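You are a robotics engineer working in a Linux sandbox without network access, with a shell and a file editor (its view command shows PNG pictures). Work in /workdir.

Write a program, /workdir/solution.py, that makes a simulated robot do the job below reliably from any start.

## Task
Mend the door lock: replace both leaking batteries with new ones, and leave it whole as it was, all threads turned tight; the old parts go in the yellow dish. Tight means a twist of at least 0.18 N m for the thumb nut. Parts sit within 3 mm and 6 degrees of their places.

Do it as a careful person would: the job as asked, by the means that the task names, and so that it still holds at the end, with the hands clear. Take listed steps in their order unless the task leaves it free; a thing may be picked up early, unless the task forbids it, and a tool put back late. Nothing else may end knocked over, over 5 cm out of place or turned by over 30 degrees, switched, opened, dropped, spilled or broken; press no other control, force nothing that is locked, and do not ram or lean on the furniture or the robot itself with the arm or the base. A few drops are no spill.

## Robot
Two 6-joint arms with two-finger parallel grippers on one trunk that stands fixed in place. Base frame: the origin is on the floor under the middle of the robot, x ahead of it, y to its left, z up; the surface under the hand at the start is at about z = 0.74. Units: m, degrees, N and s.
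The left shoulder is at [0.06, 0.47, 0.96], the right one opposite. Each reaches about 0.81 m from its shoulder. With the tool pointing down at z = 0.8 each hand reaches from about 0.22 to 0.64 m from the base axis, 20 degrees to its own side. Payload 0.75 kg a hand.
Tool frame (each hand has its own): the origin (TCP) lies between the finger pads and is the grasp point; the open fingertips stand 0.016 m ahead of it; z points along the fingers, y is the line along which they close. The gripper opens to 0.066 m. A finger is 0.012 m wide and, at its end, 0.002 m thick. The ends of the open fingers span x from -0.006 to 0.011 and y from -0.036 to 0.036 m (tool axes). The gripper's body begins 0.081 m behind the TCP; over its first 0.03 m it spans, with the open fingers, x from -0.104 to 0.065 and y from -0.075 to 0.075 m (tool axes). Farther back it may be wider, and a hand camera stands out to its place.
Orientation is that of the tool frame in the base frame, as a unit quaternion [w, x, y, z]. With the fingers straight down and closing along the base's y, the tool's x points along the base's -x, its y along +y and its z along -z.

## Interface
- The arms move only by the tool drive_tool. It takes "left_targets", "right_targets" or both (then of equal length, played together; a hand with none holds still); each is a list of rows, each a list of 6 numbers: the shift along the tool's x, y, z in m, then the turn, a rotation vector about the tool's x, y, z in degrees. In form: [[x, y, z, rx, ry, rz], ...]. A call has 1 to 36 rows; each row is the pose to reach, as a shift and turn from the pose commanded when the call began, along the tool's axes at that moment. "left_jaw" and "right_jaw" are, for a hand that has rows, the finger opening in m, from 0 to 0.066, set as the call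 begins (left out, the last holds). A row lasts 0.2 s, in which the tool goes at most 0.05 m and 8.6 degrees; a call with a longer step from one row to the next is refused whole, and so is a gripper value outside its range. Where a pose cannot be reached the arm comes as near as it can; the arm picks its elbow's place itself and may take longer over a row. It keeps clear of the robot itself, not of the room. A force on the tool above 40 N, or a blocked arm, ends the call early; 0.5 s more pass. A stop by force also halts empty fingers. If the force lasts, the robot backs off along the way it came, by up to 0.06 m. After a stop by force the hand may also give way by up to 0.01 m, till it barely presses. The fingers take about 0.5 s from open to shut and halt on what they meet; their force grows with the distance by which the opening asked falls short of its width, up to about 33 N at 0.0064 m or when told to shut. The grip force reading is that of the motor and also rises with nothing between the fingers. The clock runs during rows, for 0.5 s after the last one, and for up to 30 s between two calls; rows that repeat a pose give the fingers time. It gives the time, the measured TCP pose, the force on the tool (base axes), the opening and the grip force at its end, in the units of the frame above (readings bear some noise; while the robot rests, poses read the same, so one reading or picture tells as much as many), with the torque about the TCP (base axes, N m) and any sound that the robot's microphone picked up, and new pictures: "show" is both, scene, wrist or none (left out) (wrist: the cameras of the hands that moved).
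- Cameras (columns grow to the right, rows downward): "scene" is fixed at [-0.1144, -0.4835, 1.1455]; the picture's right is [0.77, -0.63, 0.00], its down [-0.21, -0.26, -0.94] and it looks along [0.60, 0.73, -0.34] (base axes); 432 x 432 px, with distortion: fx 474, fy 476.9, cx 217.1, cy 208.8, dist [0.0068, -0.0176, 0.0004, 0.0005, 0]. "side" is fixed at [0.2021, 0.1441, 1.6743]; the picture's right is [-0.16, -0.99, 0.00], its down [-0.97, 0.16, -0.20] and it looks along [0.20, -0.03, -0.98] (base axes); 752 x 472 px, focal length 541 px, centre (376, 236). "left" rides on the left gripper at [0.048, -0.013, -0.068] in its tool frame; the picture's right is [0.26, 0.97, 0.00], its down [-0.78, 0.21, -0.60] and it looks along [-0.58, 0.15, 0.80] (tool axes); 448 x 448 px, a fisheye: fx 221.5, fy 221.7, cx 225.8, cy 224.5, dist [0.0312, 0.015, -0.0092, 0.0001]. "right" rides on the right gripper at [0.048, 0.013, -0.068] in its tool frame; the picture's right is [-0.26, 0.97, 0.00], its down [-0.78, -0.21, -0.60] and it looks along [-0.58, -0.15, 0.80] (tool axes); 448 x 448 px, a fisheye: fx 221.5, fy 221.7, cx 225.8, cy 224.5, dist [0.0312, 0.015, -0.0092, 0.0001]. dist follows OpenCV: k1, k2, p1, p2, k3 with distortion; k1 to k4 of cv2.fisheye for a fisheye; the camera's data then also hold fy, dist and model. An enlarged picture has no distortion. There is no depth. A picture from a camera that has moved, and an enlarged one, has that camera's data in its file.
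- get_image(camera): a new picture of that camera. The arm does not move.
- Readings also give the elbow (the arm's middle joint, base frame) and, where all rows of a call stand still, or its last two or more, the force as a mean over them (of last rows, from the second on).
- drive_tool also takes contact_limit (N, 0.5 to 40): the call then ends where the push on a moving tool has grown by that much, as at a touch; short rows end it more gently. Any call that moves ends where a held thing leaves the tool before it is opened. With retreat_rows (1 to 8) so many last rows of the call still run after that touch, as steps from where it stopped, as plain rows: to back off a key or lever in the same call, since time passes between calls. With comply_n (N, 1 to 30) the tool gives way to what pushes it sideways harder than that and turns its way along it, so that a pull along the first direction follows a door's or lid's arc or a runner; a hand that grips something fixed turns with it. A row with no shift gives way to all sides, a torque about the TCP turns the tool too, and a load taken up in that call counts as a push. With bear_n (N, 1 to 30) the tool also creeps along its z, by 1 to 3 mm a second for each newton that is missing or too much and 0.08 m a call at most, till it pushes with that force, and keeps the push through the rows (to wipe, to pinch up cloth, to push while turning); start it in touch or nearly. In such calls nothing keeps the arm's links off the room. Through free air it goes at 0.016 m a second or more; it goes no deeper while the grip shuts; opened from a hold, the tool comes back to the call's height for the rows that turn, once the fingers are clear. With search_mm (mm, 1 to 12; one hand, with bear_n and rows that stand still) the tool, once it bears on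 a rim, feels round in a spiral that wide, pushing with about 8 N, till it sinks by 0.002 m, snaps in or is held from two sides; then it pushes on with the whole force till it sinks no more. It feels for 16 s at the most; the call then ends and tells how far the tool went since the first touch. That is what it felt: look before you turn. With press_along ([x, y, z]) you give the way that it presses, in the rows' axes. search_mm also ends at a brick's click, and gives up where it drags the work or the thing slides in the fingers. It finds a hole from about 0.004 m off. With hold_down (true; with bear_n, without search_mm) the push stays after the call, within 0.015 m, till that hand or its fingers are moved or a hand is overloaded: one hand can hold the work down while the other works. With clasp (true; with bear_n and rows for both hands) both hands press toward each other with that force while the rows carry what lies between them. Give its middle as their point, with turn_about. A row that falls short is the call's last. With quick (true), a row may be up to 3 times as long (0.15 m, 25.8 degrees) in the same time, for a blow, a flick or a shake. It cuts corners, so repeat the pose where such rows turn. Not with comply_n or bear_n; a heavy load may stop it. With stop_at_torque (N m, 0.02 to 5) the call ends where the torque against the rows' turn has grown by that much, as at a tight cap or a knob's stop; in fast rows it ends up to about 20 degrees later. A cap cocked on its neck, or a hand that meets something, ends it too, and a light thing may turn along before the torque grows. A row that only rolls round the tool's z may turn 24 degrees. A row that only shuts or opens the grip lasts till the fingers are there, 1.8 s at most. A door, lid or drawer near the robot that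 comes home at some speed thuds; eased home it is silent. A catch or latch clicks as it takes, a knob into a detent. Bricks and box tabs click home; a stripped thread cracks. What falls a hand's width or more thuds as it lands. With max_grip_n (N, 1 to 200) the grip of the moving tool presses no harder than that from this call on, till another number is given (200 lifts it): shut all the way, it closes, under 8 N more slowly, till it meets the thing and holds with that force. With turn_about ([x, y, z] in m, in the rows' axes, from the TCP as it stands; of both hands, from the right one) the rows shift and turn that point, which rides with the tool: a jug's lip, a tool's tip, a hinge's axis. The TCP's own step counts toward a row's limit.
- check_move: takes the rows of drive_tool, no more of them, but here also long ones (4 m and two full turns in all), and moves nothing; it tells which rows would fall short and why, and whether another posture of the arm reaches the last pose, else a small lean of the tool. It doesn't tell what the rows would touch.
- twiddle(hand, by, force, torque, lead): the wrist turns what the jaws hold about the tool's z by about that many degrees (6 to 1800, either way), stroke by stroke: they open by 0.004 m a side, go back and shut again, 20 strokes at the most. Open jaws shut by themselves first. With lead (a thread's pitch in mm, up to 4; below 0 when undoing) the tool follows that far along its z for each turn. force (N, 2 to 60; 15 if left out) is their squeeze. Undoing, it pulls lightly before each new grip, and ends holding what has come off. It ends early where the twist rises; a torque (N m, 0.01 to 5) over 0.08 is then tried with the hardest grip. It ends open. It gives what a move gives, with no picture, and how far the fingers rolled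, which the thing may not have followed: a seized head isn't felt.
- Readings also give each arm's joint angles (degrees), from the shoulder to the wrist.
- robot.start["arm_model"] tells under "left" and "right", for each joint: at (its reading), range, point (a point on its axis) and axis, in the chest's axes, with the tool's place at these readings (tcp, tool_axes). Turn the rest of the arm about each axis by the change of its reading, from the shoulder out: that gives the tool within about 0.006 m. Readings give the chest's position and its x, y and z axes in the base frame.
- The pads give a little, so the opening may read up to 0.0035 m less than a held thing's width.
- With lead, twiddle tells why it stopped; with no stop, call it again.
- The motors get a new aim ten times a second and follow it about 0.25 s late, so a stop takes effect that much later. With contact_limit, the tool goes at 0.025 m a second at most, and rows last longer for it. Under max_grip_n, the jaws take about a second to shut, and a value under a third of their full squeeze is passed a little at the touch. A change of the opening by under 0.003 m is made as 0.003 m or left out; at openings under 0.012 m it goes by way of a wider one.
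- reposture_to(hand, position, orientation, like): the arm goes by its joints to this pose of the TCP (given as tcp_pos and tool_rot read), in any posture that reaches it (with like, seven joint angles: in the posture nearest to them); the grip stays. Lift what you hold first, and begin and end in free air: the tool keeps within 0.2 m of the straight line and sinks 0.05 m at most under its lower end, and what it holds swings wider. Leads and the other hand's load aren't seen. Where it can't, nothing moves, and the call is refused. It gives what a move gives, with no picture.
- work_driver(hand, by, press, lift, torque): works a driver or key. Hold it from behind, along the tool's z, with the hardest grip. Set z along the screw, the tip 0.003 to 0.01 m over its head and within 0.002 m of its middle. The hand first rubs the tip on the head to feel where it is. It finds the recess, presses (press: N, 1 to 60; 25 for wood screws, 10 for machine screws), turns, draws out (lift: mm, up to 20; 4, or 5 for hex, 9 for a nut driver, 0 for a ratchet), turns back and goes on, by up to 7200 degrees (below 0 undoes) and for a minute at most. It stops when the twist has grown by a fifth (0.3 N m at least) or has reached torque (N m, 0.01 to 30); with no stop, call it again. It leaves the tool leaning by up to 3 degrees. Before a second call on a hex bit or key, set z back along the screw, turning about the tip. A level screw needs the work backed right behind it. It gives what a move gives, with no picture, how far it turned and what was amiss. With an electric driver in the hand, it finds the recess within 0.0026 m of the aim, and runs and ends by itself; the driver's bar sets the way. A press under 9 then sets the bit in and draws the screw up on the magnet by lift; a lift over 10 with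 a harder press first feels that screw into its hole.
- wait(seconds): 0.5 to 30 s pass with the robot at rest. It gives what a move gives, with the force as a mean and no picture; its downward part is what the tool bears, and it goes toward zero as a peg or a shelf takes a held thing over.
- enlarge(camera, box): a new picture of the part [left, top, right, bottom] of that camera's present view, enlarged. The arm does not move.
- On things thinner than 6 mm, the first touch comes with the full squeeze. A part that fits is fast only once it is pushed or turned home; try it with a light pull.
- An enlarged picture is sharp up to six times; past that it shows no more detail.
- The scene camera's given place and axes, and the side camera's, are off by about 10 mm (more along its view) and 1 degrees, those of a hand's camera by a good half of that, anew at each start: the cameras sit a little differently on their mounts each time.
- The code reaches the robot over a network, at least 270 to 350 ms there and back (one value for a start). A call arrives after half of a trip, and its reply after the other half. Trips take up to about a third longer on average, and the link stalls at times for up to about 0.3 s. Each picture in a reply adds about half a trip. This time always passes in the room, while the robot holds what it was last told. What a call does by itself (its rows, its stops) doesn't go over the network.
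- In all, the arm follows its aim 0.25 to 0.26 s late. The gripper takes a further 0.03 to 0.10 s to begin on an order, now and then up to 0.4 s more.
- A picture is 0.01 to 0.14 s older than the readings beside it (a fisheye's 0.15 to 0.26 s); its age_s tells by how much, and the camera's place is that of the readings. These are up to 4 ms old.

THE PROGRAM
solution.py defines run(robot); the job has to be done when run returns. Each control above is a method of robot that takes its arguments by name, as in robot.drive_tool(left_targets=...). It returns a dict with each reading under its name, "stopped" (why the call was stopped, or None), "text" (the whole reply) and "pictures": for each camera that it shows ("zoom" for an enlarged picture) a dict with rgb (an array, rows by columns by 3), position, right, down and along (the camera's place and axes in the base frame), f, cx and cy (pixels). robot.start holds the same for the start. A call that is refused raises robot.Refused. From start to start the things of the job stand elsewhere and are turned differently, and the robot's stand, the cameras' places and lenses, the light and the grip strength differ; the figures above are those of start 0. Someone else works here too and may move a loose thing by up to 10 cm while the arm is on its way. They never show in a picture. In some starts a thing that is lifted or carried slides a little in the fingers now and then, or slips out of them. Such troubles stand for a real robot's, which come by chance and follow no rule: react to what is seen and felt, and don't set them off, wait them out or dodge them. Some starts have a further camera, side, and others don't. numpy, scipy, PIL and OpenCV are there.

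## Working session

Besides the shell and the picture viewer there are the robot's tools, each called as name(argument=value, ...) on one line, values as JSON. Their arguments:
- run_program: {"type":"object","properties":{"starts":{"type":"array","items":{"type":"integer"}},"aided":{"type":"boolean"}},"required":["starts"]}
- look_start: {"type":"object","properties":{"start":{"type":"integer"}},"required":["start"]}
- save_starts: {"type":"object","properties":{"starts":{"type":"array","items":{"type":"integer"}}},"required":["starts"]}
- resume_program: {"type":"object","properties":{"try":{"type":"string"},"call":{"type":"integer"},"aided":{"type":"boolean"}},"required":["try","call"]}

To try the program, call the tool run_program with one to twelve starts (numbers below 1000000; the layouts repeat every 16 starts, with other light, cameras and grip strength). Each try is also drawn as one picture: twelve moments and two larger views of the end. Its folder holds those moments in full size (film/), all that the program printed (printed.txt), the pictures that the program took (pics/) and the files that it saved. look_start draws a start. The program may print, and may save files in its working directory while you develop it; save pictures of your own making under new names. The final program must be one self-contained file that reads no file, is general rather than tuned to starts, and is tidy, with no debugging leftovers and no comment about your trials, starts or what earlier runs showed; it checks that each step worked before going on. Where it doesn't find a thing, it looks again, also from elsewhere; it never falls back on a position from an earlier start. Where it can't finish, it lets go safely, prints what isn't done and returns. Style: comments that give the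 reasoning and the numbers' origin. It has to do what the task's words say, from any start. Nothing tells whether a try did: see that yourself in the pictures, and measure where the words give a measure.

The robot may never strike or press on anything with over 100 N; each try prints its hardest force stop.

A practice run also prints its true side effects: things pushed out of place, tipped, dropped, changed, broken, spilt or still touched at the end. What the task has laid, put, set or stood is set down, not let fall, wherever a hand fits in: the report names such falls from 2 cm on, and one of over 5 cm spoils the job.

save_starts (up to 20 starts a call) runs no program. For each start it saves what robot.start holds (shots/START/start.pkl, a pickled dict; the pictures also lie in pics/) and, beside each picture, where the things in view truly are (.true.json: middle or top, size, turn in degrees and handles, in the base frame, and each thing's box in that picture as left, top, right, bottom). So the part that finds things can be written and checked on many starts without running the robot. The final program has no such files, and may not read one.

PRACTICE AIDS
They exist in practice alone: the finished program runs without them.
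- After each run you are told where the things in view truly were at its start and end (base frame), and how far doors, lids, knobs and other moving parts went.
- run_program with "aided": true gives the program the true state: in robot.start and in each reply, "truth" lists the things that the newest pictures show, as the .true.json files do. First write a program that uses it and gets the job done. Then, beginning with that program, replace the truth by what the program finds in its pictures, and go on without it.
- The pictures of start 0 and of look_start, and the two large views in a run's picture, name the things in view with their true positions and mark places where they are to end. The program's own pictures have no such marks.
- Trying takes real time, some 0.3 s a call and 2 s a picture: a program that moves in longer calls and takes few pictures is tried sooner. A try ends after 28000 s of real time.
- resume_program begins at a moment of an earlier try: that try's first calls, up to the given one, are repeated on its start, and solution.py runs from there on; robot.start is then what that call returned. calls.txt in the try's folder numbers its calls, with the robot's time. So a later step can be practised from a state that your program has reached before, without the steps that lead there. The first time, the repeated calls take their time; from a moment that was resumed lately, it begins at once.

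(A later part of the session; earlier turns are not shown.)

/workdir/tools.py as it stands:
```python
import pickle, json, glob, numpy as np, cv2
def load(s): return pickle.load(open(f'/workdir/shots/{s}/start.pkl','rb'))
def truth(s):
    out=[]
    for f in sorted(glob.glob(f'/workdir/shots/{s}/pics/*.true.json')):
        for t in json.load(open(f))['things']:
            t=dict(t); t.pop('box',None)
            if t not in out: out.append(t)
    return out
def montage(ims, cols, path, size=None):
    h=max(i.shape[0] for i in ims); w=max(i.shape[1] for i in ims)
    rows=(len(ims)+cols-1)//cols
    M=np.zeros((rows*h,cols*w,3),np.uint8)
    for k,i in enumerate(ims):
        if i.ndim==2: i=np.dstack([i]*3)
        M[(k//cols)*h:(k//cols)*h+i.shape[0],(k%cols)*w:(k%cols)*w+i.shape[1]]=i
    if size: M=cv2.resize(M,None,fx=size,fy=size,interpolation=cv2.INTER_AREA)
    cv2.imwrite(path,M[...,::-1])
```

View /workdir/m_scene.png

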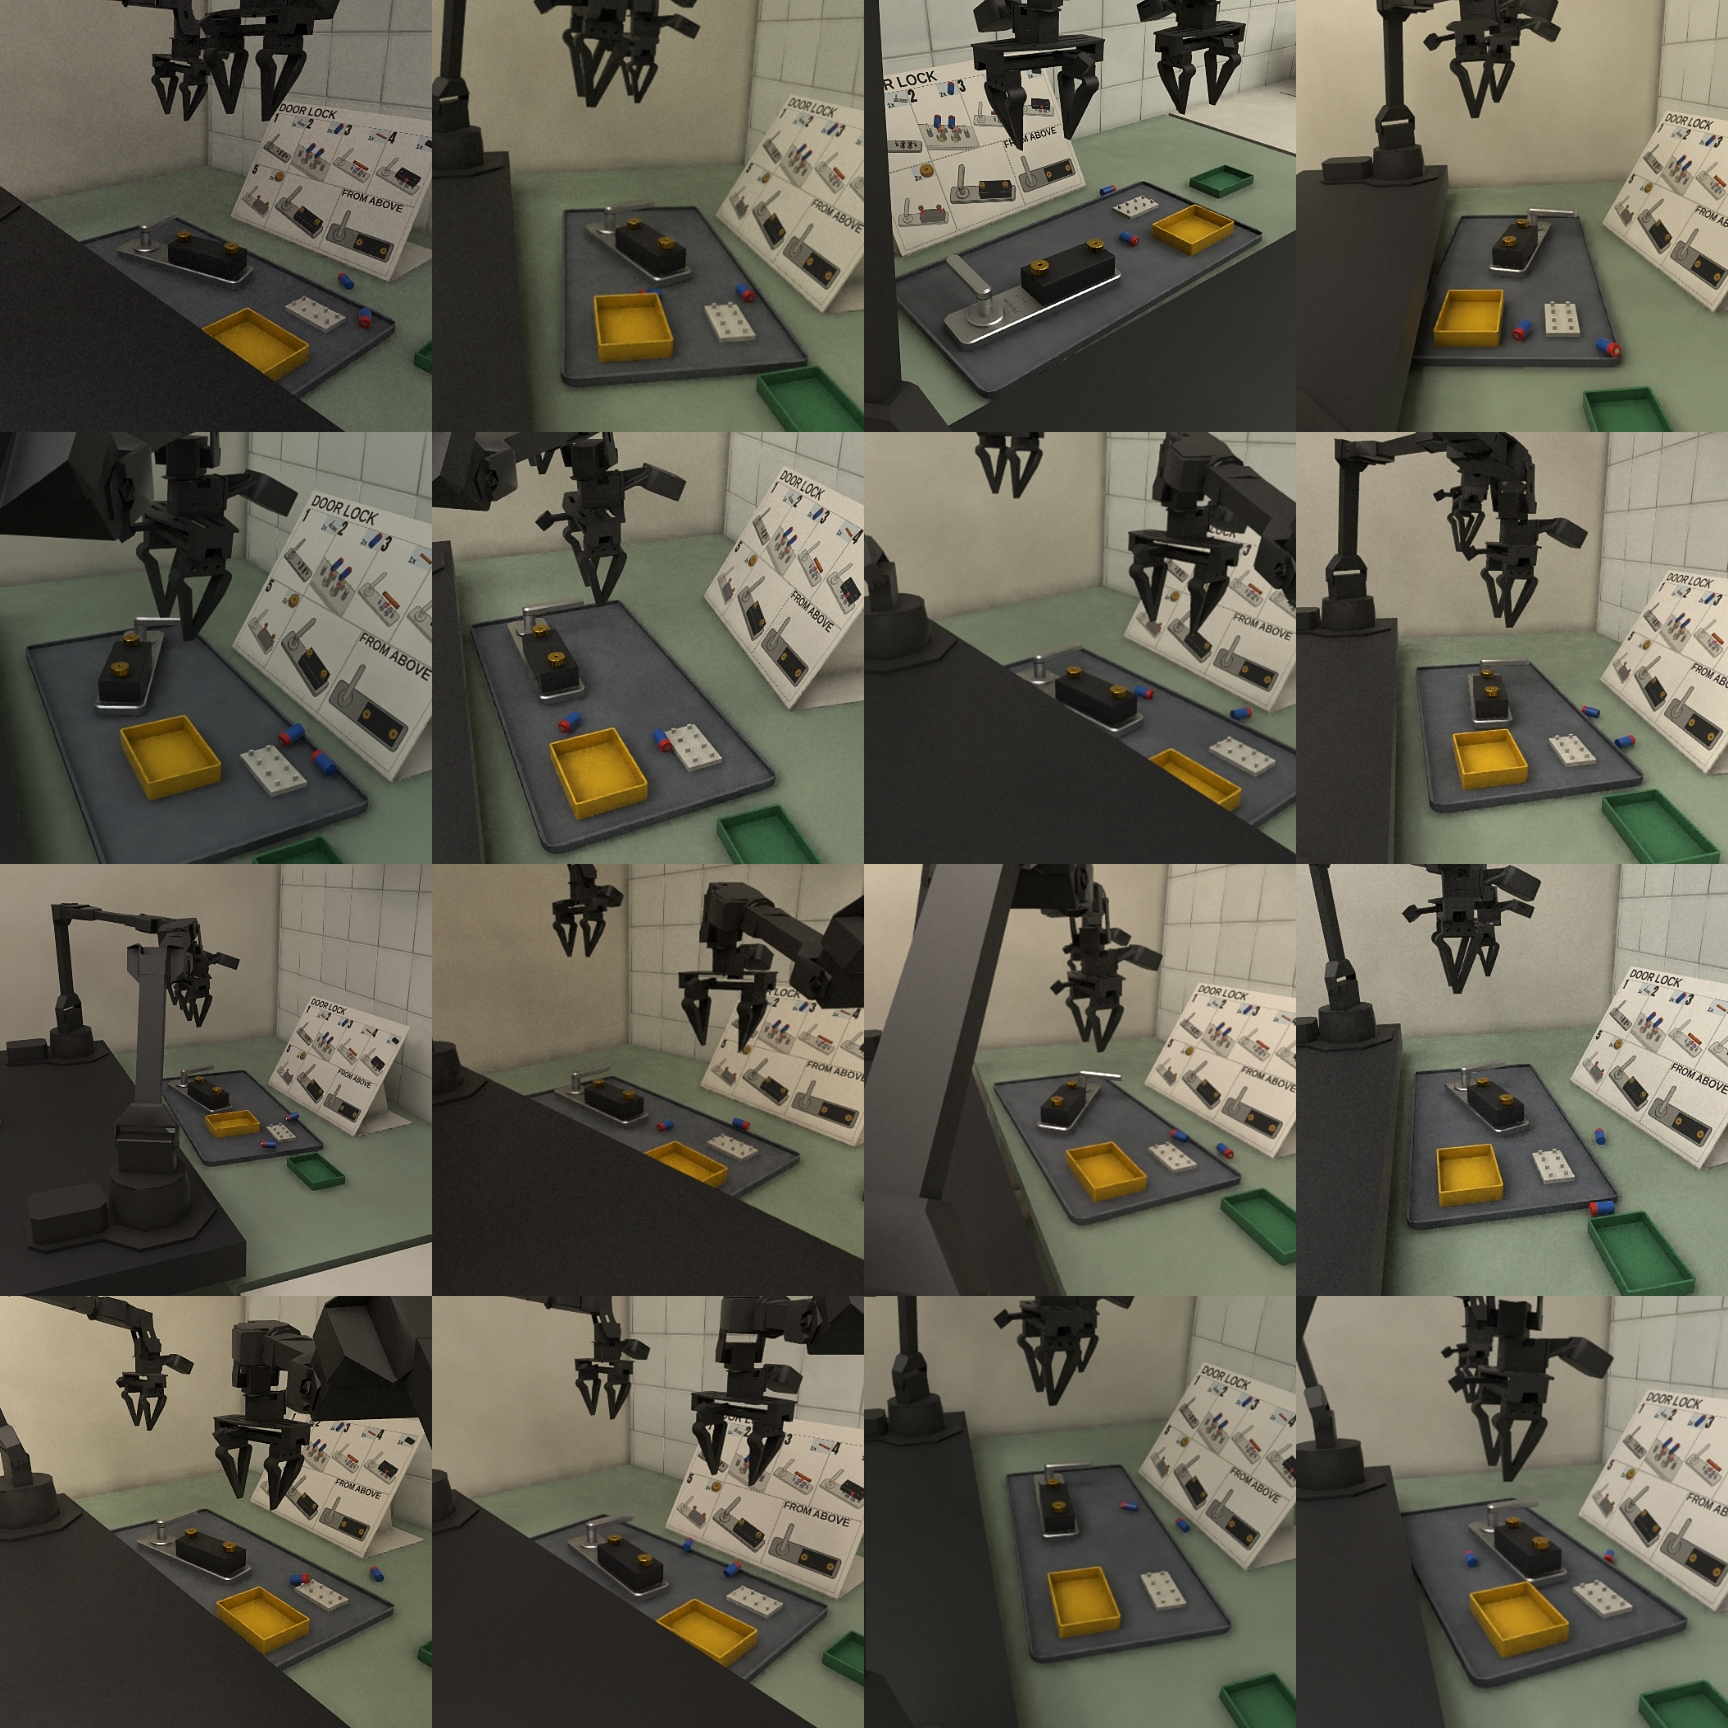

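```bash
cd /workdir; cat > solution.py <<'E'
import numpy as np, cv2
def run(robot):
    def sv(n,r,c='zoom'):
        p=r['pictures'][c]
        cv2.imwrite(n+'.png',p['rgb'][...,::-1]); print(n,{k:(v.shape if k=='rgb' else v) for k,v in p.items()}); print(r['text'])
    print(robot.start.get('truth'))
    print([a for a in dir(robot) if not a.startswith('_')])
    sv('a',robot.enlarge(camera='scene',box=[240,100,432,300]))
    sv('b',robot.enlarge(camera='side',box=[210,0,350,140]))
    sv('c',robot.enlarge(camera='side',box=[340,0,490,140]))
    sv('d',robot.enlarge(camera='side',box=[260,180,430,320]))
    sv('e',robot.enlarge(camera='left',box=[0,190,220,410]))
    sv('f',robot.enlarge(camera='right',box=[150,80,300,250]))
E
```

```text
(no output)
```

run_program(starts=[0], aided=true)

```text
start 0: the program ran to its end; ended at 3 s after 6 calls; force stops 0; side effects: none; picture: runs/002_start0/film.png
truly, at the start (base frame, m): door lock middle [0.392, 0.184, 0.778], turned -71.0 degrees; battery cover middle [0.379, 0.121, 0.779], turned -71.0 degrees; fresh battery middle [0.541, -0.064, 0.748], turned -31.0 degrees; fresh battery middle [0.456, -0.158, 0.755], turned 121.0 degrees; thumb nut middle [0.363, 0.169, 0.803], turned -71.0 degrees; thumb nut middle [0.395, 0.074, 0.803], turned -71.0 degrees; yellow dish top [0.279, -0.101, 0.75], turned -90.0 degrees; yellow dish middle [0.279, -0.101, 0.758], turned -90.0 degrees; repair tray middle [0.34, 0.093, 0.747], turned -90.0 degrees; cell rest middle [0.414, -0.097, 0.753], turned -90.0 degrees; leaflet middle [0.7, 0.099, 0.873], turned -90.0 degrees; recycling tub middle [0.468, -0.31, 0.75], turned -90.0 degrees
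truly, at the end (base frame, m): door lock middle [0.392, 0.184, 0.778], turned -71.0 degrees; battery cover middle [0.379, 0.121, 0.779], turned -71.0 degrees; fresh battery middle [0.541, -0.064, 0.748], turned -31.0 degrees; fresh battery middle [0.456, -0.158, 0.755], turned 121.0 degrees; thumb nut middle [0.363, 0.169, 0.803], turned -71.0 degrees; thumb nut middle [0.395, 0.074, 0.803], turned -71.0 degrees; yellow dish top [0.279, -0.101, 0.75], turned -90.0 degrees; yellow dish middle [0.279, -0.101, 0.758], turned -90.0 degrees; cell rest middle [0.414, -0.097, 0.753], turned -90.0 degrees; repair tray middle [0.34, 0.093, 0.747], turned -90.0 degrees; leaflet middle [0.7, 0.099, 0.873], turned -90.0 degrees; recycling tub middle [0.468, -0.31, 0.75], turned -90.0 degrees
.758], 'size': [0.12, 0.09, 0.025], 'yaw': -90.0, 'tilt': 0, 'foot_top_z': [0.746, 0.771]}, {'name': 'repair tray', 'centre': [0.34, 0.093, 0.747], 'size': [0.58, 0.3, 0.014], 'yaw': -90.0, 'tilt': 0, 'foot_top_z': [0.74, 0.754]}, {'name': 'cell rest', 'centre': [0.414, -0.097, 0.753], 'size': [0.08, 0.048, 0.015], 'yaw': -90.0, 'tilt': 0, 'foot_top_z': [0.746, 0.761]}, {'name': 'leaflet', 'centre': [0.7, 0.099, 0.873], 'size': [0.42, 0.193, 0.265], 'yaw': -90.0, 'tilt': 0, 'foot_top_z': [0.74, 1.005]}, {'name': 'recycling tub', 'centre': [0.468, -0.31, 0.75], 'size': [0.12, 0.08, 0.02], 'yaw': -90.0, 'tilt': 0, 'foot_top_z': [0.74, 0.76]}]
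['Refused', 'start']
a {'position': array([-0.1144, -0.4835,  1.1455]), 'right': array([ 0.7741, -0.6331,  0.    ]), 'down': array([-0.2148, -0.2626, -0.9407]), 'along': array([ 0.5955,  0.7282, -0.3393]), 'f': 1030.4, 'cx': -42.3, 'cy': 234.9, 'age_s': 0.108, 'rgb': (432, 432, 3)}
2.17 times; it has an f, cx and cy of its own
b {'position': array([0.2021, 0.1441, 1.6743]), 'right': array([-0.1586, -0.9873,  0.    ]), 'down': array([-0.9672,  0.1554, -0.2011]), 'along': array([ 0.1986, -0.0319, -0.9796]), 'f': 1824.4, 'cx': 699.7, 'cy': 795.7, 'age_s': 0.064, 'rgb': (472, 752, 3)}
3.37 times; it has an f, cx and cy of its own
c {'position': array([0.2021, 0.1441, 1.6743]), 'right': array([-0.1586, -0.9873,  0.    ]), 'down': array([-0.9672,  0.1554, -0.2011]), 'along': array([ 0.1986, -0.0319, -0.9796]), 'f': 1824.4, 'cx': 244.5, 'cy': 795.7, 'age_s': 0.072, 'rgb': (472, 752, 3)}
3.37 times; it has an f, cx and cy of its own
d {'position': array([0.2021, 0.1441, 1.6743]), 'right': array([-0.1586, -0.9873,  0.    ]), 'down': array([-0.9672,  0.1554, -0.2011]), 'along': array([ 0.1986, -0.0319, -0.9796]), 'f': 1824.4, 'cx': 480.5, 'cy': 188.8, 'age_s': 0.111, 'rgb': (472, 752, 3)}
3.37 times; it has an f, cx and cy of its own
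e {'position': array([0.3977, 0.2765, 1.0816]), 'right': array([-0.2534,  0.9672,  0.0112]), 'down': array([0.7822, 0.1981, 0.5906]), 'along': array([ 0.5691,  0.1585, -0.8069]), 'f': 188.5, 'cx': 404.0, 'cy': 43.6, 'age_s': 0.236, 'rgb': (448, 448, 3)}
0.85 times; it has an f, cx and cy of its own
f {'position': array([ 0.2326, -0.0641,  1.1424]), 'right': array([ 0.2566,  0.9665, -0.011 ]), 'down': array([ 0.7779, -0.1997,  0.5958]), 'along': array([ 0.5736, -0.1615, -0.803 ]), 'f': 497.7, 'cx': 226.2, 'cy': 388.3, 'age_s': 0.205, 'rgb': (448, 448, 3)}
2.25 times; it has an f, cx and cy of its own
```

```bash
cd /workdir; ls -R runs/002_start0; cat runs/002_start0/calls.txt; python3 -c "
from tools import *
d='runs/002_start0/'
montage([cv2.imread(d+n+'.png')[...,::-1] for n in 'bcdaef'],2,'m.png')"
```

```text
runs/002_start0:
a.png
b.png
c.png
calls.txt
d.png
e.png
f.png
film
film.png
pics
printed.txt
solution.py

runs/002_start0/film:
00_0s.png
01_0s.png
02_0s.png
03_0s.png
04_0s.png
05_0s.png
06_3s.png
07_3s.png
08_3s.png
09_3s.png
10_3s.png
11_3s.png

runs/002_start0/pics:
000_left.json
000_left.png
000_right.json
000_right.png
000_scene.json
000_scene.png
000_side.json
000_side.png
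001_zoom.json
001_zoom.png
002_zoom.json
002_zoom.png
003_zoom.json
003_zoom.png
004_zoom.json
004_zoom.png
005_zoom.json
005_zoom.png
006_zoom.json
006_zoom.png
1 0.2 s enlarge
2 0.8 s enlarge
3 1.3 s enlarge
4 1.9 s enlarge
5 2.4 s enlarge
6 3.1 s enlarge
```

View /workdir/m.png

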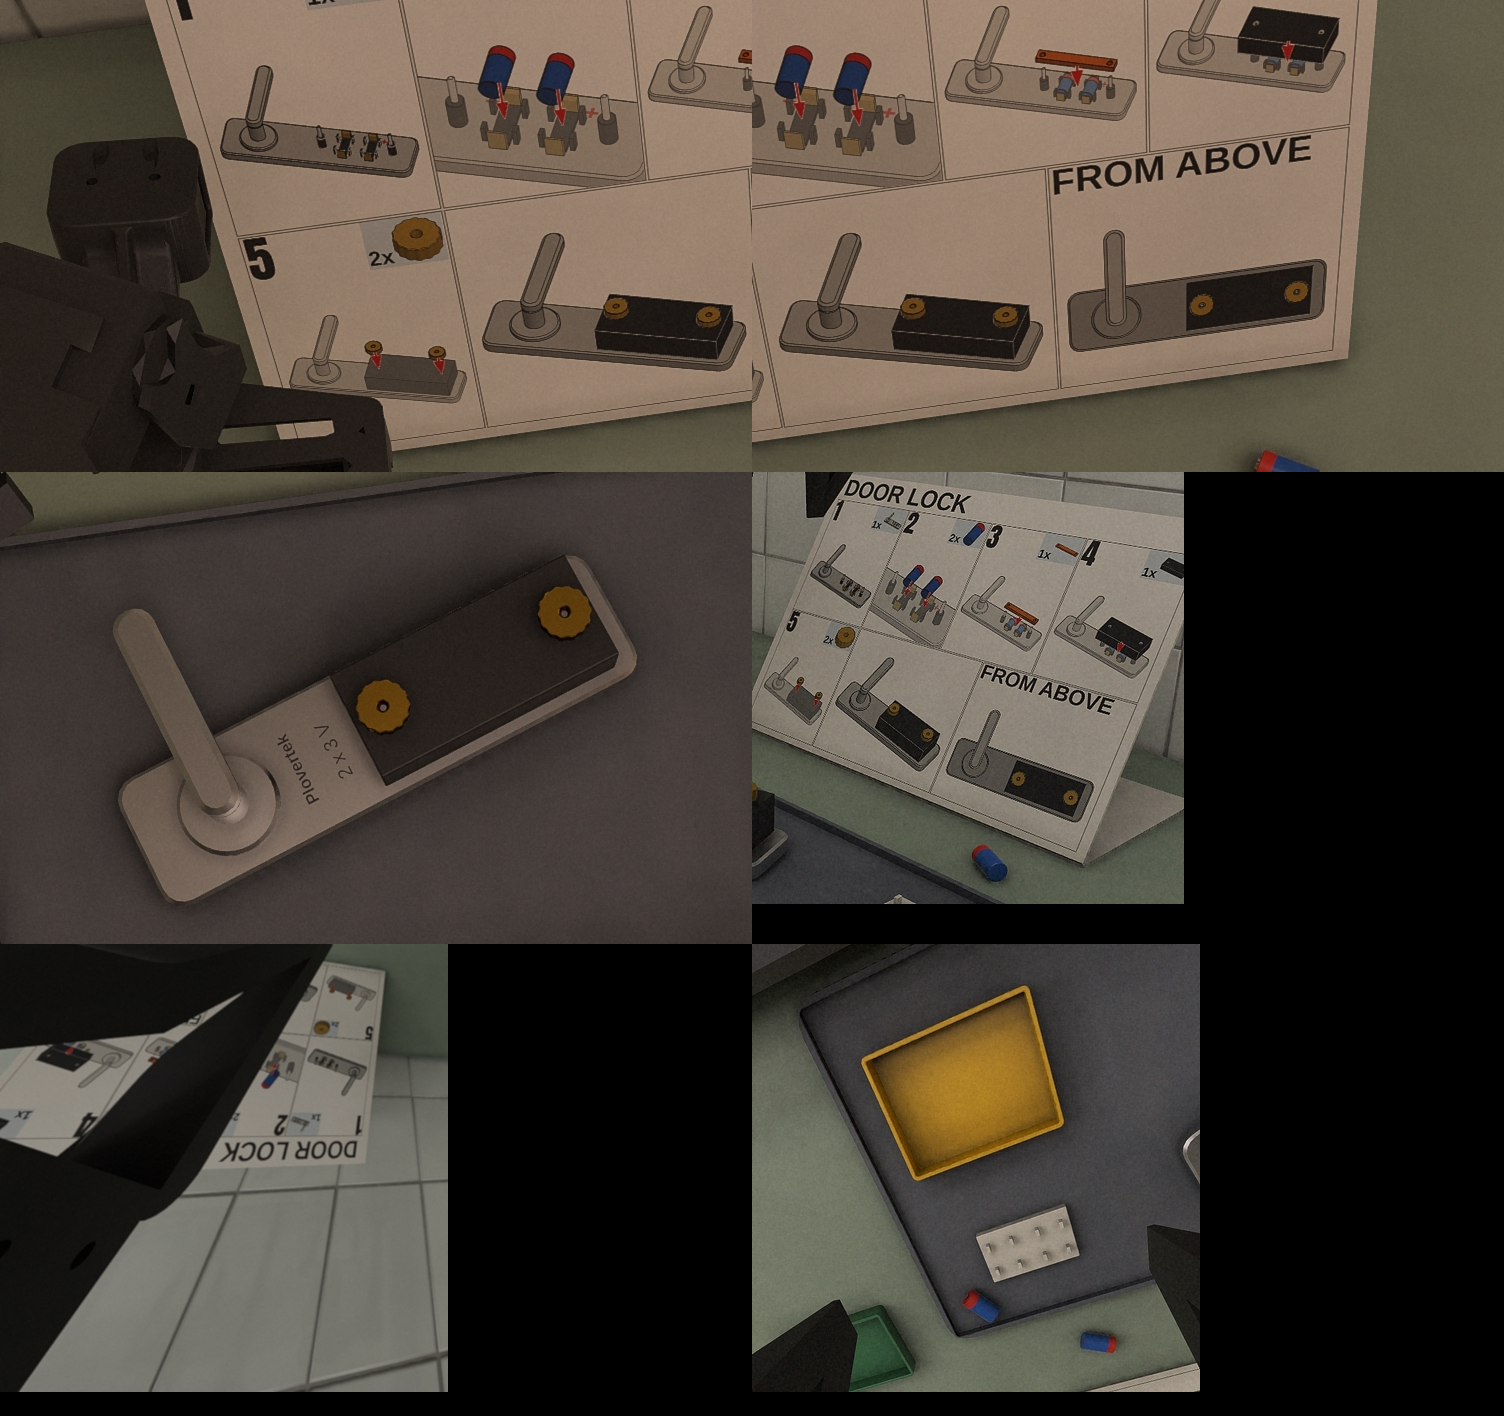

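```bash
cd /workdir; mkdir -p dev; cat > dev/base0.py <<'E'
import numpy as np, cv2, pickle
from scipy.spatial.transform import Rotation as Rot
def quat(q): return Rot.from_quat([q[1],q[2],q[3],q[0]]).as_matrix()
def rv(v): return Rot.from_rotvec(np.radians(v)).as_matrix()
def vr(R): return np.degrees(Rot.from_matrix(R).as_rotvec())
DOWN=np.diag([-1.,1,-1])
def down(yaw): return rv([0,0,yaw])@DOWN
np.set_printoptions(precision=4,suppress=True,linewidth=200)
LOG=[]
class Arm:
    def __init__(s,robot,side):
        s.robot=robot; s.side=side; s.take(robot.start); s.cp=s.p.copy(); s.cR=s.R.copy()
    def take(s,r):
        s.r=r; s.p=np.array(r[s.side+'_tcp_pos']); s.R=quat(r[s.side+'_tool_rot']); s.F=np.array(r[s.side+'_contact_force']); s.M=np.array(r[s.side+'_moment']); s.w=r[s.side+'_gripper_width']; s.q=np.array(r[s.side+'_joint angles'])
    def go(s,p=None,R=None,jaw=None,step=0.03,hold=0,tag='',**kw):
        p=s.cp if p is None else np.array(p,float); R=s.cR if R is None else R
        d=s.cR.T@(p-s.cp); w=vr(s.cR.T@R)
        n=int(max(1,np.ceil(np.linalg.norm(d)/step),np.ceil(np.linalg.norm(w)/8)))
        rows=[list(np.r_[d,w]*(i+1)/n) for i in range(n)]; rows+= [rows[-1]]*hold
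        a={s.side+'_targets':rows}
        if jaw is not None: a[s.side+'_jaw']=jaw
        r=s.robot.drive_tool(**a,**kw); s.take(r); s.cp=p; s.cR=R
        print(tag,'t',r['time_s'],'cmd',p,'err mm',np.round((s.p-p)*1000,1),'rot',np.round(vr(s.R@R.T),2),'F',s.F,'M',s.M,'w',s.w,'stop',r['stopped'])
        LOG.append((tag,p,R,r))
        return r
    def pic(s,tag,box=None):
        r=s.robot.get_image(camera=s.side) if box is None else s.robot.enlarge(camera=s.side,box=box)
        p=r['pictures'][s.side if box is None else 'zoom']
        LOG.append((tag,s.cp,s.cR,dict(r,last=s.r))); return p
def save(): pickle.dump(LOG,open('log.pkl','wb'))
E
cat dev/base0.py > solution.py; cat >> solution.py <<'E'
def run(robot):
    T={t['name']:t for t in robot.start['truth']}
    c=np.array(T['battery cover']['centre']); yaw=T['battery cover']['yaw']+90
    L=Arm(robot,'left')
    L.cR=DOWN
    r=L.go(c+[0,0.05,0.2],down(yaw),tag='a'); print(r['text']); print(r.keys())
    L.pic('p1')
    L.go(c+[0.03,0.0,0.12],down(yaw),tag='b'); L.pic('p2')
    for j in (0.045,0.03,0.015,0.0):
        L.go(jaw=j,hold=3,tag='jaw'); L.pic('j%g'%j)
    L.pic('z0',[176,176,276,276])
    L.go(jaw=0.066,hold=3)
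    p0=L.cp.copy()
    for ax in range(3):
        for d in (1,2,3,4,6,8,12,10,8,6,4,2,0,-2,-4,0):
            e=np.zeros(3); e[ax]=d/1000
            L.go(p0+e,tag='s%d %d'%(ax,d))
    for dy in (-90,-45,45,90):
        L.go(p0,down(yaw+dy),tag='y'); L.pic('y%d'%dy)
    save()
E
```

```text
(no output)
```

run_program(starts=[0], aided=true)

```text
start 0: the program ran to its end; ended at 81 s after 70 calls; force stops 0; side effects: none; picture: runs/003_start0/film.png
truly, at the start (base frame, m): door lock middle [0.392, 0.184, 0.778], turned -71.0 degrees; battery cover middle [0.379, 0.121, 0.779], turned -71.0 degrees; fresh battery middle [0.541, -0.064, 0.748], turned -31.0 degrees; fresh battery middle [0.456, -0.158, 0.755], turned 121.0 degrees; thumb nut middle [0.363, 0.169, 0.803], turned -71.0 degrees; thumb nut middle [0.395, 0.074, 0.803], turned -71.0 degrees; yellow dish top [0.279, -0.101, 0.75], turned -90.0 degrees; yellow dish middle [0.279, -0.101, 0.758], turned -90.0 degrees; repair tray middle [0.34, 0.093, 0.747], turned -90.0 degrees; cell rest middle [0.414, -0.097, 0.753], turned -90.0 degrees; leaflet middle [0.7, 0.099, 0.873], turned -90.0 degrees; recycling tub middle [0.468, -0.31, 0.75], turned -90.0 degrees
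truly, at the end (base frame, m): door lock middle [0.392, 0.184, 0.778], turned -71.0 degrees; battery cover middle [0.379, 0.121, 0.779], turned -71.0 degrees; fresh battery middle [0.541, -0.064, 0.748], turned -31.0 degrees; fresh battery middle [0.456, -0.158, 0.755], turned 121.0 degrees; thumb nut middle [0.363, 0.169, 0.803], turned -71.0 degrees; thumb nut middle [0.395, 0.074, 0.803], turned -71.0 degrees; yellow dish top [0.279, -0.101, 0.75], turned -90.0 degrees; repair tray middle [0.34, 0.093, 0.747], turned -90.0 degrees; cell rest middle [0.414, -0.097, 0.753], turned -90.0 degrees; leaflet middle [0.7, 0.099, 0.873], turned -90.0 degrees; yellow dish middle [0.279, -0.101, 0.758], turned -90.0 degrees; recycling tub middle [0.468, -0.31, 0.75], turned -90.0 degrees
4] rot [ 0.77  0.25 -0.36] F [ 0.5 -0.8 -1. ] M [-0.29 -0.22  0.02] w 0.0657 stop None
s2 4 t 55.0 cmd [0.409 0.121 0.903] err mm [-2.2  0.5 -4.4] rot [ 0.75  0.36 -0.36] F [-1.5 -0.9 -1.5] M [-0.29 -0.2   0.04] w 0.0657 stop None
s2 6 t 56.1 cmd [0.409 0.121 0.905] err mm [-3.   1.1 -6.3] rot [ 0.96  0.51 -0.24] F [-1.4  1.4 -2.7] M [-0.25 -0.21 -0.02] w 0.0657 stop None
s2 8 t 57.2 cmd [0.409 0.121 0.907] err mm [-3.4  1.8 -7.8] rot [ 1.28  0.68 -0.36] F [-3.   3.4 -4.1] M [-0.21 -0.21  0.02] w 0.0657 stop None
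s2 12 t 58.2 cmd [0.409 0.121 0.911] err mm [ -4.8   2.9 -10.7] rot [ 1.68  1.09 -0.36] F [-7.4  7.4 -6.2] M [-0.23 -0.24  0.04] w 0.0657 stop None
s2 10 t 59.3 cmd [0.409 0.121 0.909] err mm [-4.5  2.7 -8.2] rot [ 1.56  1.07 -0.36] F [-6.3  6.1 -3.3] M [-0.06 -0.03  0.03] w 0.0657 stop None
s2 8 t 60.4 cmd [0.409 0.121 0.907] err mm [-3.5  1.8 -6. ] rot [ 1.24  0.9  -0.36] F [ 2.8 -3.6 -1. ] M [0.24 0.22 0.05] w 0.0657 stop None
s2 6 t 61.4 cmd [0.409 0.121 0.905] err mm [-2.6  1.  -3.9] rot [ 1.07  0.53 -0.36] F [ 5.2 -5.1  1.4] M [0.22 0.29 0.05] w 0.0657 stop None
s2 4 t 62.5 cmd [0.409 0.121 0.903] err mm [-2.   0.4 -2.3] rot [ 0.87  0.38 -0.36] F [ 6.4 -6.6  2.3] M [0.21 0.26 0.01] w 0.0657 stop None
s2 2 t 63.5 cmd [0.409 0.121 0.901] err mm [-1.5  0.3 -1. ] rot [ 0.77  0.25 -0.24] F [ 7.  -8.   4.3] M [0.24 0.27 0.04] w 0.0657 stop None
s2 0 t 64.6 cmd [0.409 0.121 0.899] err mm [-1.6  0.3  0.7] rot [ 0.77  0.25 -0.24] F [ 4.6 -4.8  3.1] M [0.21 0.31 0.01] w 0.0657 stop None
s2 -2 t 65.7 cmd [0.409 0.121 0.897] err mm [-1.2  0.   2.1] rot [ 0.56  0.09 -0.36] F [ 6.6 -5.9  4.9] M [0.23 0.25 0.02] w 0.0657 stop None
s2 -4 t 66.8 cmd [0.409 0.121 0.895] err mm [-1.2 -0.3  2.7] rot [ 0.58 -0.02 -0.36] F [ 5.  -5.2  6.3] M [0.22 0.23 0.04] w 0.0657 stop None
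s2 0 t 67.8 cmd [0.409 0.121 0.899] err mm [-1.9  0.5 -2. ] rot [ 0.68  0.11 -0.36] F [ 0.5 -1.3 -0.4] M [-0.24 -0.25  0.02] w 0.0657 stop None
y t 71.1 cmd [0.409 0.121 0.899] err mm [-2.6  1.6 -2. ] rot [0.72 0.61 0.22] F [-3.   1.5  0.2] M [0.17 0.07 0.03] w 0.0657 stop None
y t 73.8 cmd [0.409 0.121 0.899] err mm [-2.3  1.6 -1.9] rot [ 0.82  0.52 -0.35] F [ 3.6 -3.4  1.6] M [0.16 0.3  0.02] w 0.0657 stop None
y t 77.6 cmd [0.409 0.121 0.899] err mm [-2.1  1.6 -1.8] rot [ 0.78  0.49 -0.56] F [-4.2  4.2  0.2] M [-0.01  0.16  0.02] w 0.0657 stop None
y t 80.2 cmd [0.409 0.121 0.899] err mm [-2.   1.6 -1.7] rot [ 0.91  0.48 -0.36] F [ 2.5 -1.6  2.1] M [ 0.22  0.3  -0.04] w 0.0657 stop None
```

```bash
cd /workdir; head -75 runs/003_start0/printed.txt | cut -c1-170; python3 -c "
from tools import *
L=pickle.load(open('runs/003_start0/log.pkl','rb'))
ims=[list(r['pictures'].values())[0]['rgb'] for t,p,R,r in L if r.get('pictures')]
print([t for t,p,R,r in L if r.get('pictures')])
montage(ims,4,'m.png')"
```

```text
a t 1.7 cmd [0.379 0.171 0.979] err mm [-1.6  2.2  3.5] rot [ 0.62  0.45 -0.36] F [-7.3  6.9 -1.6] M [ 0.25  0.25 -0.03] w 0.0661 stop None
time_s: 1.7
left_tcp_pos: [0.3774, 0.1732, 0.9825]
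left_tool_rot: [-0.003, -0.162, 0.987, 0.006]
left_contact_force: [-7.3, 6.9, -1.6]
left_moment: [0.25, 0.25, -0.03]
left_gripper_width: 0.0661
left_grip_force: 0.1
left_joint angles: [43.2, 16.3, 0.0, 83.1, -0.2, 81.3, 61.9]
left_elbow: [0.1631, 0.373, 1.2308]
right_tcp_pos: [0.2793, -0.0777, 1.0744]
right_tool_rot: [-0.002, 0.0, 1.0, -0.005]
right_contact_force: [-3.0, -3.6, -3.2]
right_moment: [0.19, -0.24, -0.03]
right_gripper_width: 0.0661
right_grip_force: 0.0
right_joint angles: [60.8, 19.5, 0.0, 60.7, -0.1, 100.5, 60.8]
right_elbow: [0.1359, -0.3341, 1.2231]
left joints allow a turn about the tool's z of: [230.0, -110.0]
chest position: [0.0001, 0.0001, 0.96]
chest axes: [[1.0, 0.0, 0.0], [0.0, 1.0, 0.0], [0.0, 0.0, 1.0]]
dict_keys(['stopped', 'text', 'time_s', 'left_tcp_pos', 'left_tool_rot', 'left_contact_force', 'left_moment', 'left_gripper_width', 'left_grip_force', 'left_joint angles'
b t 4.0 cmd [0.409 0.121 0.899] err mm [-3.3  4.4  1.9] rot [ 0.83  0.6  -0.24] F [-12.6  13.4  -1.2] M [ 0.25  0.29 -0.03] w 0.0661 stop None
jaw t 6.4 cmd [0.409 0.121 0.899] err mm [-2.4  2.2  1.6] rot [ 0.64  0.34 -0.36] F [-9.   9.4  0.2] M [0.1  0.19 0.01] w 0.0448 stop None
jaw t 8.8 cmd [0.409 0.121 0.899] err mm [-2.1  1.7  1.8] rot [ 0.66  0.23 -0.24] F [-11.6  11.3  -1.3] M [-0.26 -0.12 -0.01] w 0.03 stop None
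jaw t 11.2 cmd [0.409 0.121 0.899] err mm [-1.7  1.1  2. ] rot [ 0.55  0.21 -0.24] F [-11.   12.1  -1.2] M [-0.2  -0.15 -0.03] w 0.0148 stop None
jaw t 13.6 cmd [0.409 0.121 0.899] err mm [-1.6  0.8  2. ] rot [ 0.55  0.21 -0.24] F [-3.2  3.1  2.1] M [0.12 0.21 0.05] w 0.0 stop None
 t 16.8 cmd [0.409 0.121 0.899] err mm [-1.5  0.7  1.8] rot [ 0.55  0.21 -0.24] F [-4.4  5.7  0.4] M [-0.09  0.02  0.  ] w 0.0657 stop None
s0 1 t 17.8 cmd [0.41  0.121 0.899] err mm [-2.5  0.6  1.7] rot [ 0.55  0.21 -0.24] F [-11.8  11.7  -1.2] M [-0.21 -0.1   0.03] w 0.0657 stop None
s0 2 t 18.9 cmd [0.411 0.121 0.899] err mm [-3.3  0.6  1.8] rot [ 0.55  0.21 -0.24] F [-10.8  10.7  -1.1] M [-0.19 -0.11  0.04] w 0.0657 stop None
s0 3 t 19.9 cmd [0.412 0.121 0.899] err mm [-3.5  0.5  1.1] rot [ 0.55  0.21 -0.24] F [-15.6  14.   -2.2] M [-0.3  -0.23  0.1 ] w 0.0657 stop None
s0 4 t 21.0 cmd [0.413 0.121 0.899] err mm [-3.4  0.4  1.3] rot [ 0.55  0.21 -0.24] F [-15.3  13.   -2.6] M [-0.3  -0.22  0.04] w 0.0657 stop None
s0 6 t 22.1 cmd [0.415 0.121 0.899] err mm [-3.2  0.9  1.1] rot [ 0.55  0.21 -0.24] F [-13.8  13.7  -2.8] M [-0.3  -0.2   0.08] w 0.0657 stop None
s0 8 t 23.1 cmd [0.417 0.121 0.899] err mm [-3.5  1.2  0.7] rot [ 0.55  0.21 -0.24] F [-15.1  13.2  -2. ] M [-0.29 -0.22  0.09] w 0.0657 stop None
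s0 12 t 24.2 cmd [0.421 0.121 0.899] err mm [-3.8  0.5  0.7] rot [ 0.55  0.21 -0.24] F [-15.1  14.   -1.9] M [-0.27 -0.2   0.05] w 0.0657 stop None
s0 10 t 25.3 cmd [0.419 0.121 0.899] err mm [-1.6  0.4  0.8] rot [ 0.56  0.09 -0.36] F [-6.6  5.9 -0.5] M [-0.11 -0.02  0.05] w 0.0657 stop None
s0 8 t 26.3 cmd [0.417 0.121 0.899] err mm [0.4 0.4 0.7] rot [ 0.55  0.21 -0.36] F [ 5.3 -4.7  3.1] M [ 0.05  0.11 -0.02] w 0.0657 stop None
s0 6 t 27.4 cmd [0.415 0.121 0.899] err mm [-0.   1.7 -2.4] rot [ 0.85  0.49 -0.24] F [ 9.7 -8.1  3.3] M [ 0.24  0.28 -0.02] w 0.0657 stop None
s0 4 t 28.4 cmd [0.413 0.121 0.899] err mm [-0.1  2.2 -5.4] rot [ 1.17  0.66 -0.24] F [ 11.6 -10.1   2.4] M [ 0.18  0.31 -0.04] w 0.0657 stop None
s0 2 t 29.5 cmd [0.411 0.121 0.899] err mm [-0.3  1.9 -6.8] rot [ 1.13  0.89 -0.36] F [ 11.5 -11.    0.8] M [ 0.2   0.29 -0.03] w 0.0657 stop None
s0 0 t 30.6 cmd [0.409 0.121 0.899] err mm [-0.1  2.8 -9.4] rot [ 1.45  1.06 -0.36] F [ 13.7 -11.9   0.2] M [0.24 0.28 0.  ] w 0.0657 stop None
s0 -2 t 31.6 cmd [0.407 0.121 0.899] err mm [ -0.3   2.4 -10.9] rot [ 1.66  1.21 -0.36] F [ 15.  -14.1   0. ] M [ 0.25  0.27 -0.04] w 0.0657 stop None
s0 -4 t 32.7 cmd [0.405 0.121 0.899] err mm [ -1.1   2.7 -13.1] rot [ 1.75  1.34 -0.47] F [ 15.6 -15.2  -0.7] M [ 0.19  0.27 -0.02] w 0.0657 stop None
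s0 0 t 33.7 cmd [0.409 0.121 0.899] err mm [ -4.9   2.6 -12.6] rot [ 1.75  1.34 -0.47] F [-6.2  5.8 -6. ] M [-0.26 -0.18  0.02] w 0.0657 stop None
s1 1 t 34.8 cmd [0.409 0.122 0.899] err mm [ -3.8   2.  -11.9] rot [ 1.66  1.21 -0.24] F [-1.1  0.6 -4.9] M [-0.11 -0.07  0.05] w 0.0657 stop None
s1 2 t 35.9 cmd [0.409 0.123 0.899] err mm [ -3.4   1.2 -11.6] rot [ 1.66  1.21 -0.24] F [ 10.6 -12.   -1.3] M [0.12 0.16 0.05] w 0.0657 stop None
s1 3 t 36.9 cmd [0.409 0.124 0.899] err mm [ -3.3   1.  -11.7] rot [ 1.66  1.21 -0.24] F [  9.6 -11.   -1.8] M [0.07 0.16 0.1 ] w 0.0657 stop None
s1 4 t 38.0 cmd [0.409 0.125 0.899] err mm [ -2.9   0.5 -11.6] rot [ 1.66  1.21 -0.24] F [  9.3 -11.8  -1.8] M [0.08 0.18 0.03] w 0.0657 stop None
s1 6 t 39.0 cmd [0.409 0.127 0.899] err mm [ -2.4  -0.1 -12.5] rot [ 1.75  1.34 -0.36] F [ 14.4 -15.2   0.4] M [0.22 0.28 0.09] w 0.0657 stop None
s1 8 t 40.1 cmd [0.409 0.129 0.899] err mm [ -2.3   0.1 -13.1] rot [ 1.75  1.34 -0.36] F [ 14.7 -15.7  -1.8] M [0.21 0.28 0.03] w 0.0657 stop None
s1 12 t 41.1 cmd [0.409 0.133 0.899] err mm [ -2.7   0.1 -13.3] rot [ 1.75  1.34 -0.36] F [ 15.4 -17.    0. ] M [0.23 0.27 0.  ] w 0.0657 stop None
s1 10 t 42.2 cmd [0.409 0.131 0.899] err mm [ -2.7   2.2 -13.2] rot [ 1.75  1.34 -0.23] F [ 4.3 -5.1 -3.6] M [0.   0.03 0.03] w 0.0657 stop None
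s1 8 t 43.2 cmd [0.409 0.129 0.899] err mm [ -2.6   4.2 -12.9] rot [ 1.64  1.32 -0.23] F [-2.2  2.3 -6.5] M [-0.22 -0.19 -0.02] w 0.0657 stop None
s1 6 t 44.4 cmd [0.409 0.127 0.899] err mm [ -2.4   5.7 -12.3] rot [ 1.66  1.21 -0.36] F [-5.7  6.2 -6. ] M [-0.26 -0.22  0.03] w 0.0657 stop None
s1 4 t 45.5 cmd [0.409 0.125 0.899] err mm [-2.4  4.9 -9. ] rot [ 1.45  1.06 -0.36] F [-7.5  8.5 -5.5] M [-0.28 -0.2  -0.03] w 0.0657 stop None
s1 2 t 46.6 cmd [0.409 0.123 0.899] err mm [-1.7  4.7 -6. ] rot [ 1.26  0.79 -0.36] F [-9.4 10.1 -4.6] M [-0.26 -0.22 -0.01] w 0.0657 stop None
s1 0 t 47.6 cmd [0.409 0.121 0.899] err mm [-1.5  3.9 -3. ] rot [ 0.96  0.51 -0.36] F [-10.9  11.4  -4.4] M [-0.27 -0.22 -0.05] w 0.0657 stop None
s1 -2 t 48.7 cmd [0.409 0.119 0.899] err mm [-2.2  4.2 -2.3] rot [ 0.87  0.38 -0.36] F [-11.7  12.4  -1.9] M [-0.26 -0.23 -0.01] w 0.0657 stop None
s1 -4 t 49.7 cmd [0.409 0.117 0.899] err mm [-1.4  3.8  0.8] rot [ 0.68  0.11 -0.36] F [-13.2  15.   -2.8] M [-0.25 -0.23 -0.03] w 0.0657 stop None
s1 0 t 50.8 cmd [0.409 0.121 0.899] err mm [-1.9 -0.4  0.2] rot [ 0.66  0.23 -0.24] F [ 6.1 -7.   3.8] M [0.24 0.25 0.07] w 0.0657 stop None
s2 1 t 51.9 cmd [0.409 0.121 0.9  ] err mm [-2.  -0.1 -1.1] rot [ 0.77  0.25 -0.36] F [ 1.4 -1.5  1.6] M [-0.03 -0.02  0.02] w 0.0657 stop None
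s2 2 t 52.9 cmd [0.409 0.121 0.901] err mm [-2.   0.  -2.2] rot [ 0.77  0.25 -0.36] F [ 1.3 -1.5  1.1] M [-0.12 -0.11  0.03] w 0.0657 stop None
s2 3 t 54.0 cmd [0.409 0.121 0.902] err mm [-2.   0.2 -3.4] rot [ 0.77  0.25 -0.36] F [ 0.5 -0.8 -1. ] M [-0.29 -0.22  0.02] w 0.0657 stop None
s2 4 t 55.0 cmd [0.409 0.121 0.903] err mm [-2.2  0.5 -4.4] rot [ 0.75  0.36 -0.36] F [-1.5 -0.9 -1.5] M [-0.29 -0.2   0.04] w 0.0657 stop None
s2 6 t 56.1 cmd [0.409 0.121 0.905] err mm [-3.   1.1 -6.3] rot [ 0.96  0.51 -0.24] F [-1.4  1.4 -2.7] M [-0.25 -0.21 -0.02] w 0.0657 stop None
s2 8 t 57.2 cmd [0.409 0.121 0.907] err mm [-3.4  1.8 -7.8] rot [ 1.28  0.68 -0.36] F [-3.   3.4 -4.1] M [-0.21 -0.21  0.02] w 0.0657 stop None
s2 12 t 58.2 cmd [0.409 0.121 0.911] err mm [ -4.8   2.9 -10.7] rot [ 1.68  1.09 -0.36] F [-7.4  7.4 -6.2] M [-0.23 -0.24  0.04] w 0.0657 stop None
s2 10 t 59.3 cmd [0.409 0.121 0.909] err mm [-4.5  2.7 -8.2] rot [ 1.56  1.07 -0.36] F [-6.3  6.1 -3.3] M [-0.06 -0.03  0.03] w 0.0657 stop None
s2 8 t 60.4 cmd [0.409 0.121 0.907] err mm [-3.5  1.8 -6. ] rot [ 1.24  0.9  -0.36] F [ 2.8 -3.6 -1. ] M [0.24 0.22 0.05] w 0.0657 stop None
s2 6 t 61.4 cmd [0.409 0.121 0.905] err mm [-2.6  1.  -3.9] rot [ 1.07  0.53 -0.36] F [ 5.2 -5.1  1.4] M [0.22 0.29 0.05] w 0.0657 stop None
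s2 4 t 62.5 cmd [0.409 0.121 0.903] err mm [-2.   0.4 -2.3] rot [ 0.87  0.38 -0.36] F [ 6.4 -6.6  2.3] M [0.21 0.26 0.01] w 0.0657 stop None
s2 2 t 63.5 cmd [0.409 0.121 0.901] err mm [-1.5  0.3 -1. ] rot [ 0.77  0.25 -0.24] F [ 7.  -8.   4.3] M [0.24 0.27 0.04] w 0.0657 stop None
s2 0 t 64.6 cmd [0.409 0.121 0.899] err mm [-1.6  0.3  0.7] rot [ 0.77  0.25 -0.24] F [ 4.6 -4.8  3.1] M [0.21 0.31 0.01] w 0.0657 stop None
s2 -2 t 65.7 cmd [0.409 0.121 0.897] err mm [-1.2  0.   2.1] rot [ 0.56  0.09 -0.36] F [ 6.6 -5.9  4.9] M [0.23 0.25 0.02] w 0.0657 stop None
s2 -4 t 66.8 cmd [0.409 0.121 0.895] err mm [-1.2 -0.3  2.7] rot [ 0.58 -0.02 -0.36] F [ 5.  -5.2  6.3] M [0.22 0.23 0.04] w 0.0657 stop None
['p1', 'p2', 'j0.045', 'j0.03', 'j0.015', 'j0', 'z0', 'y-90', 'y-45', 'y45', 'y90']
```

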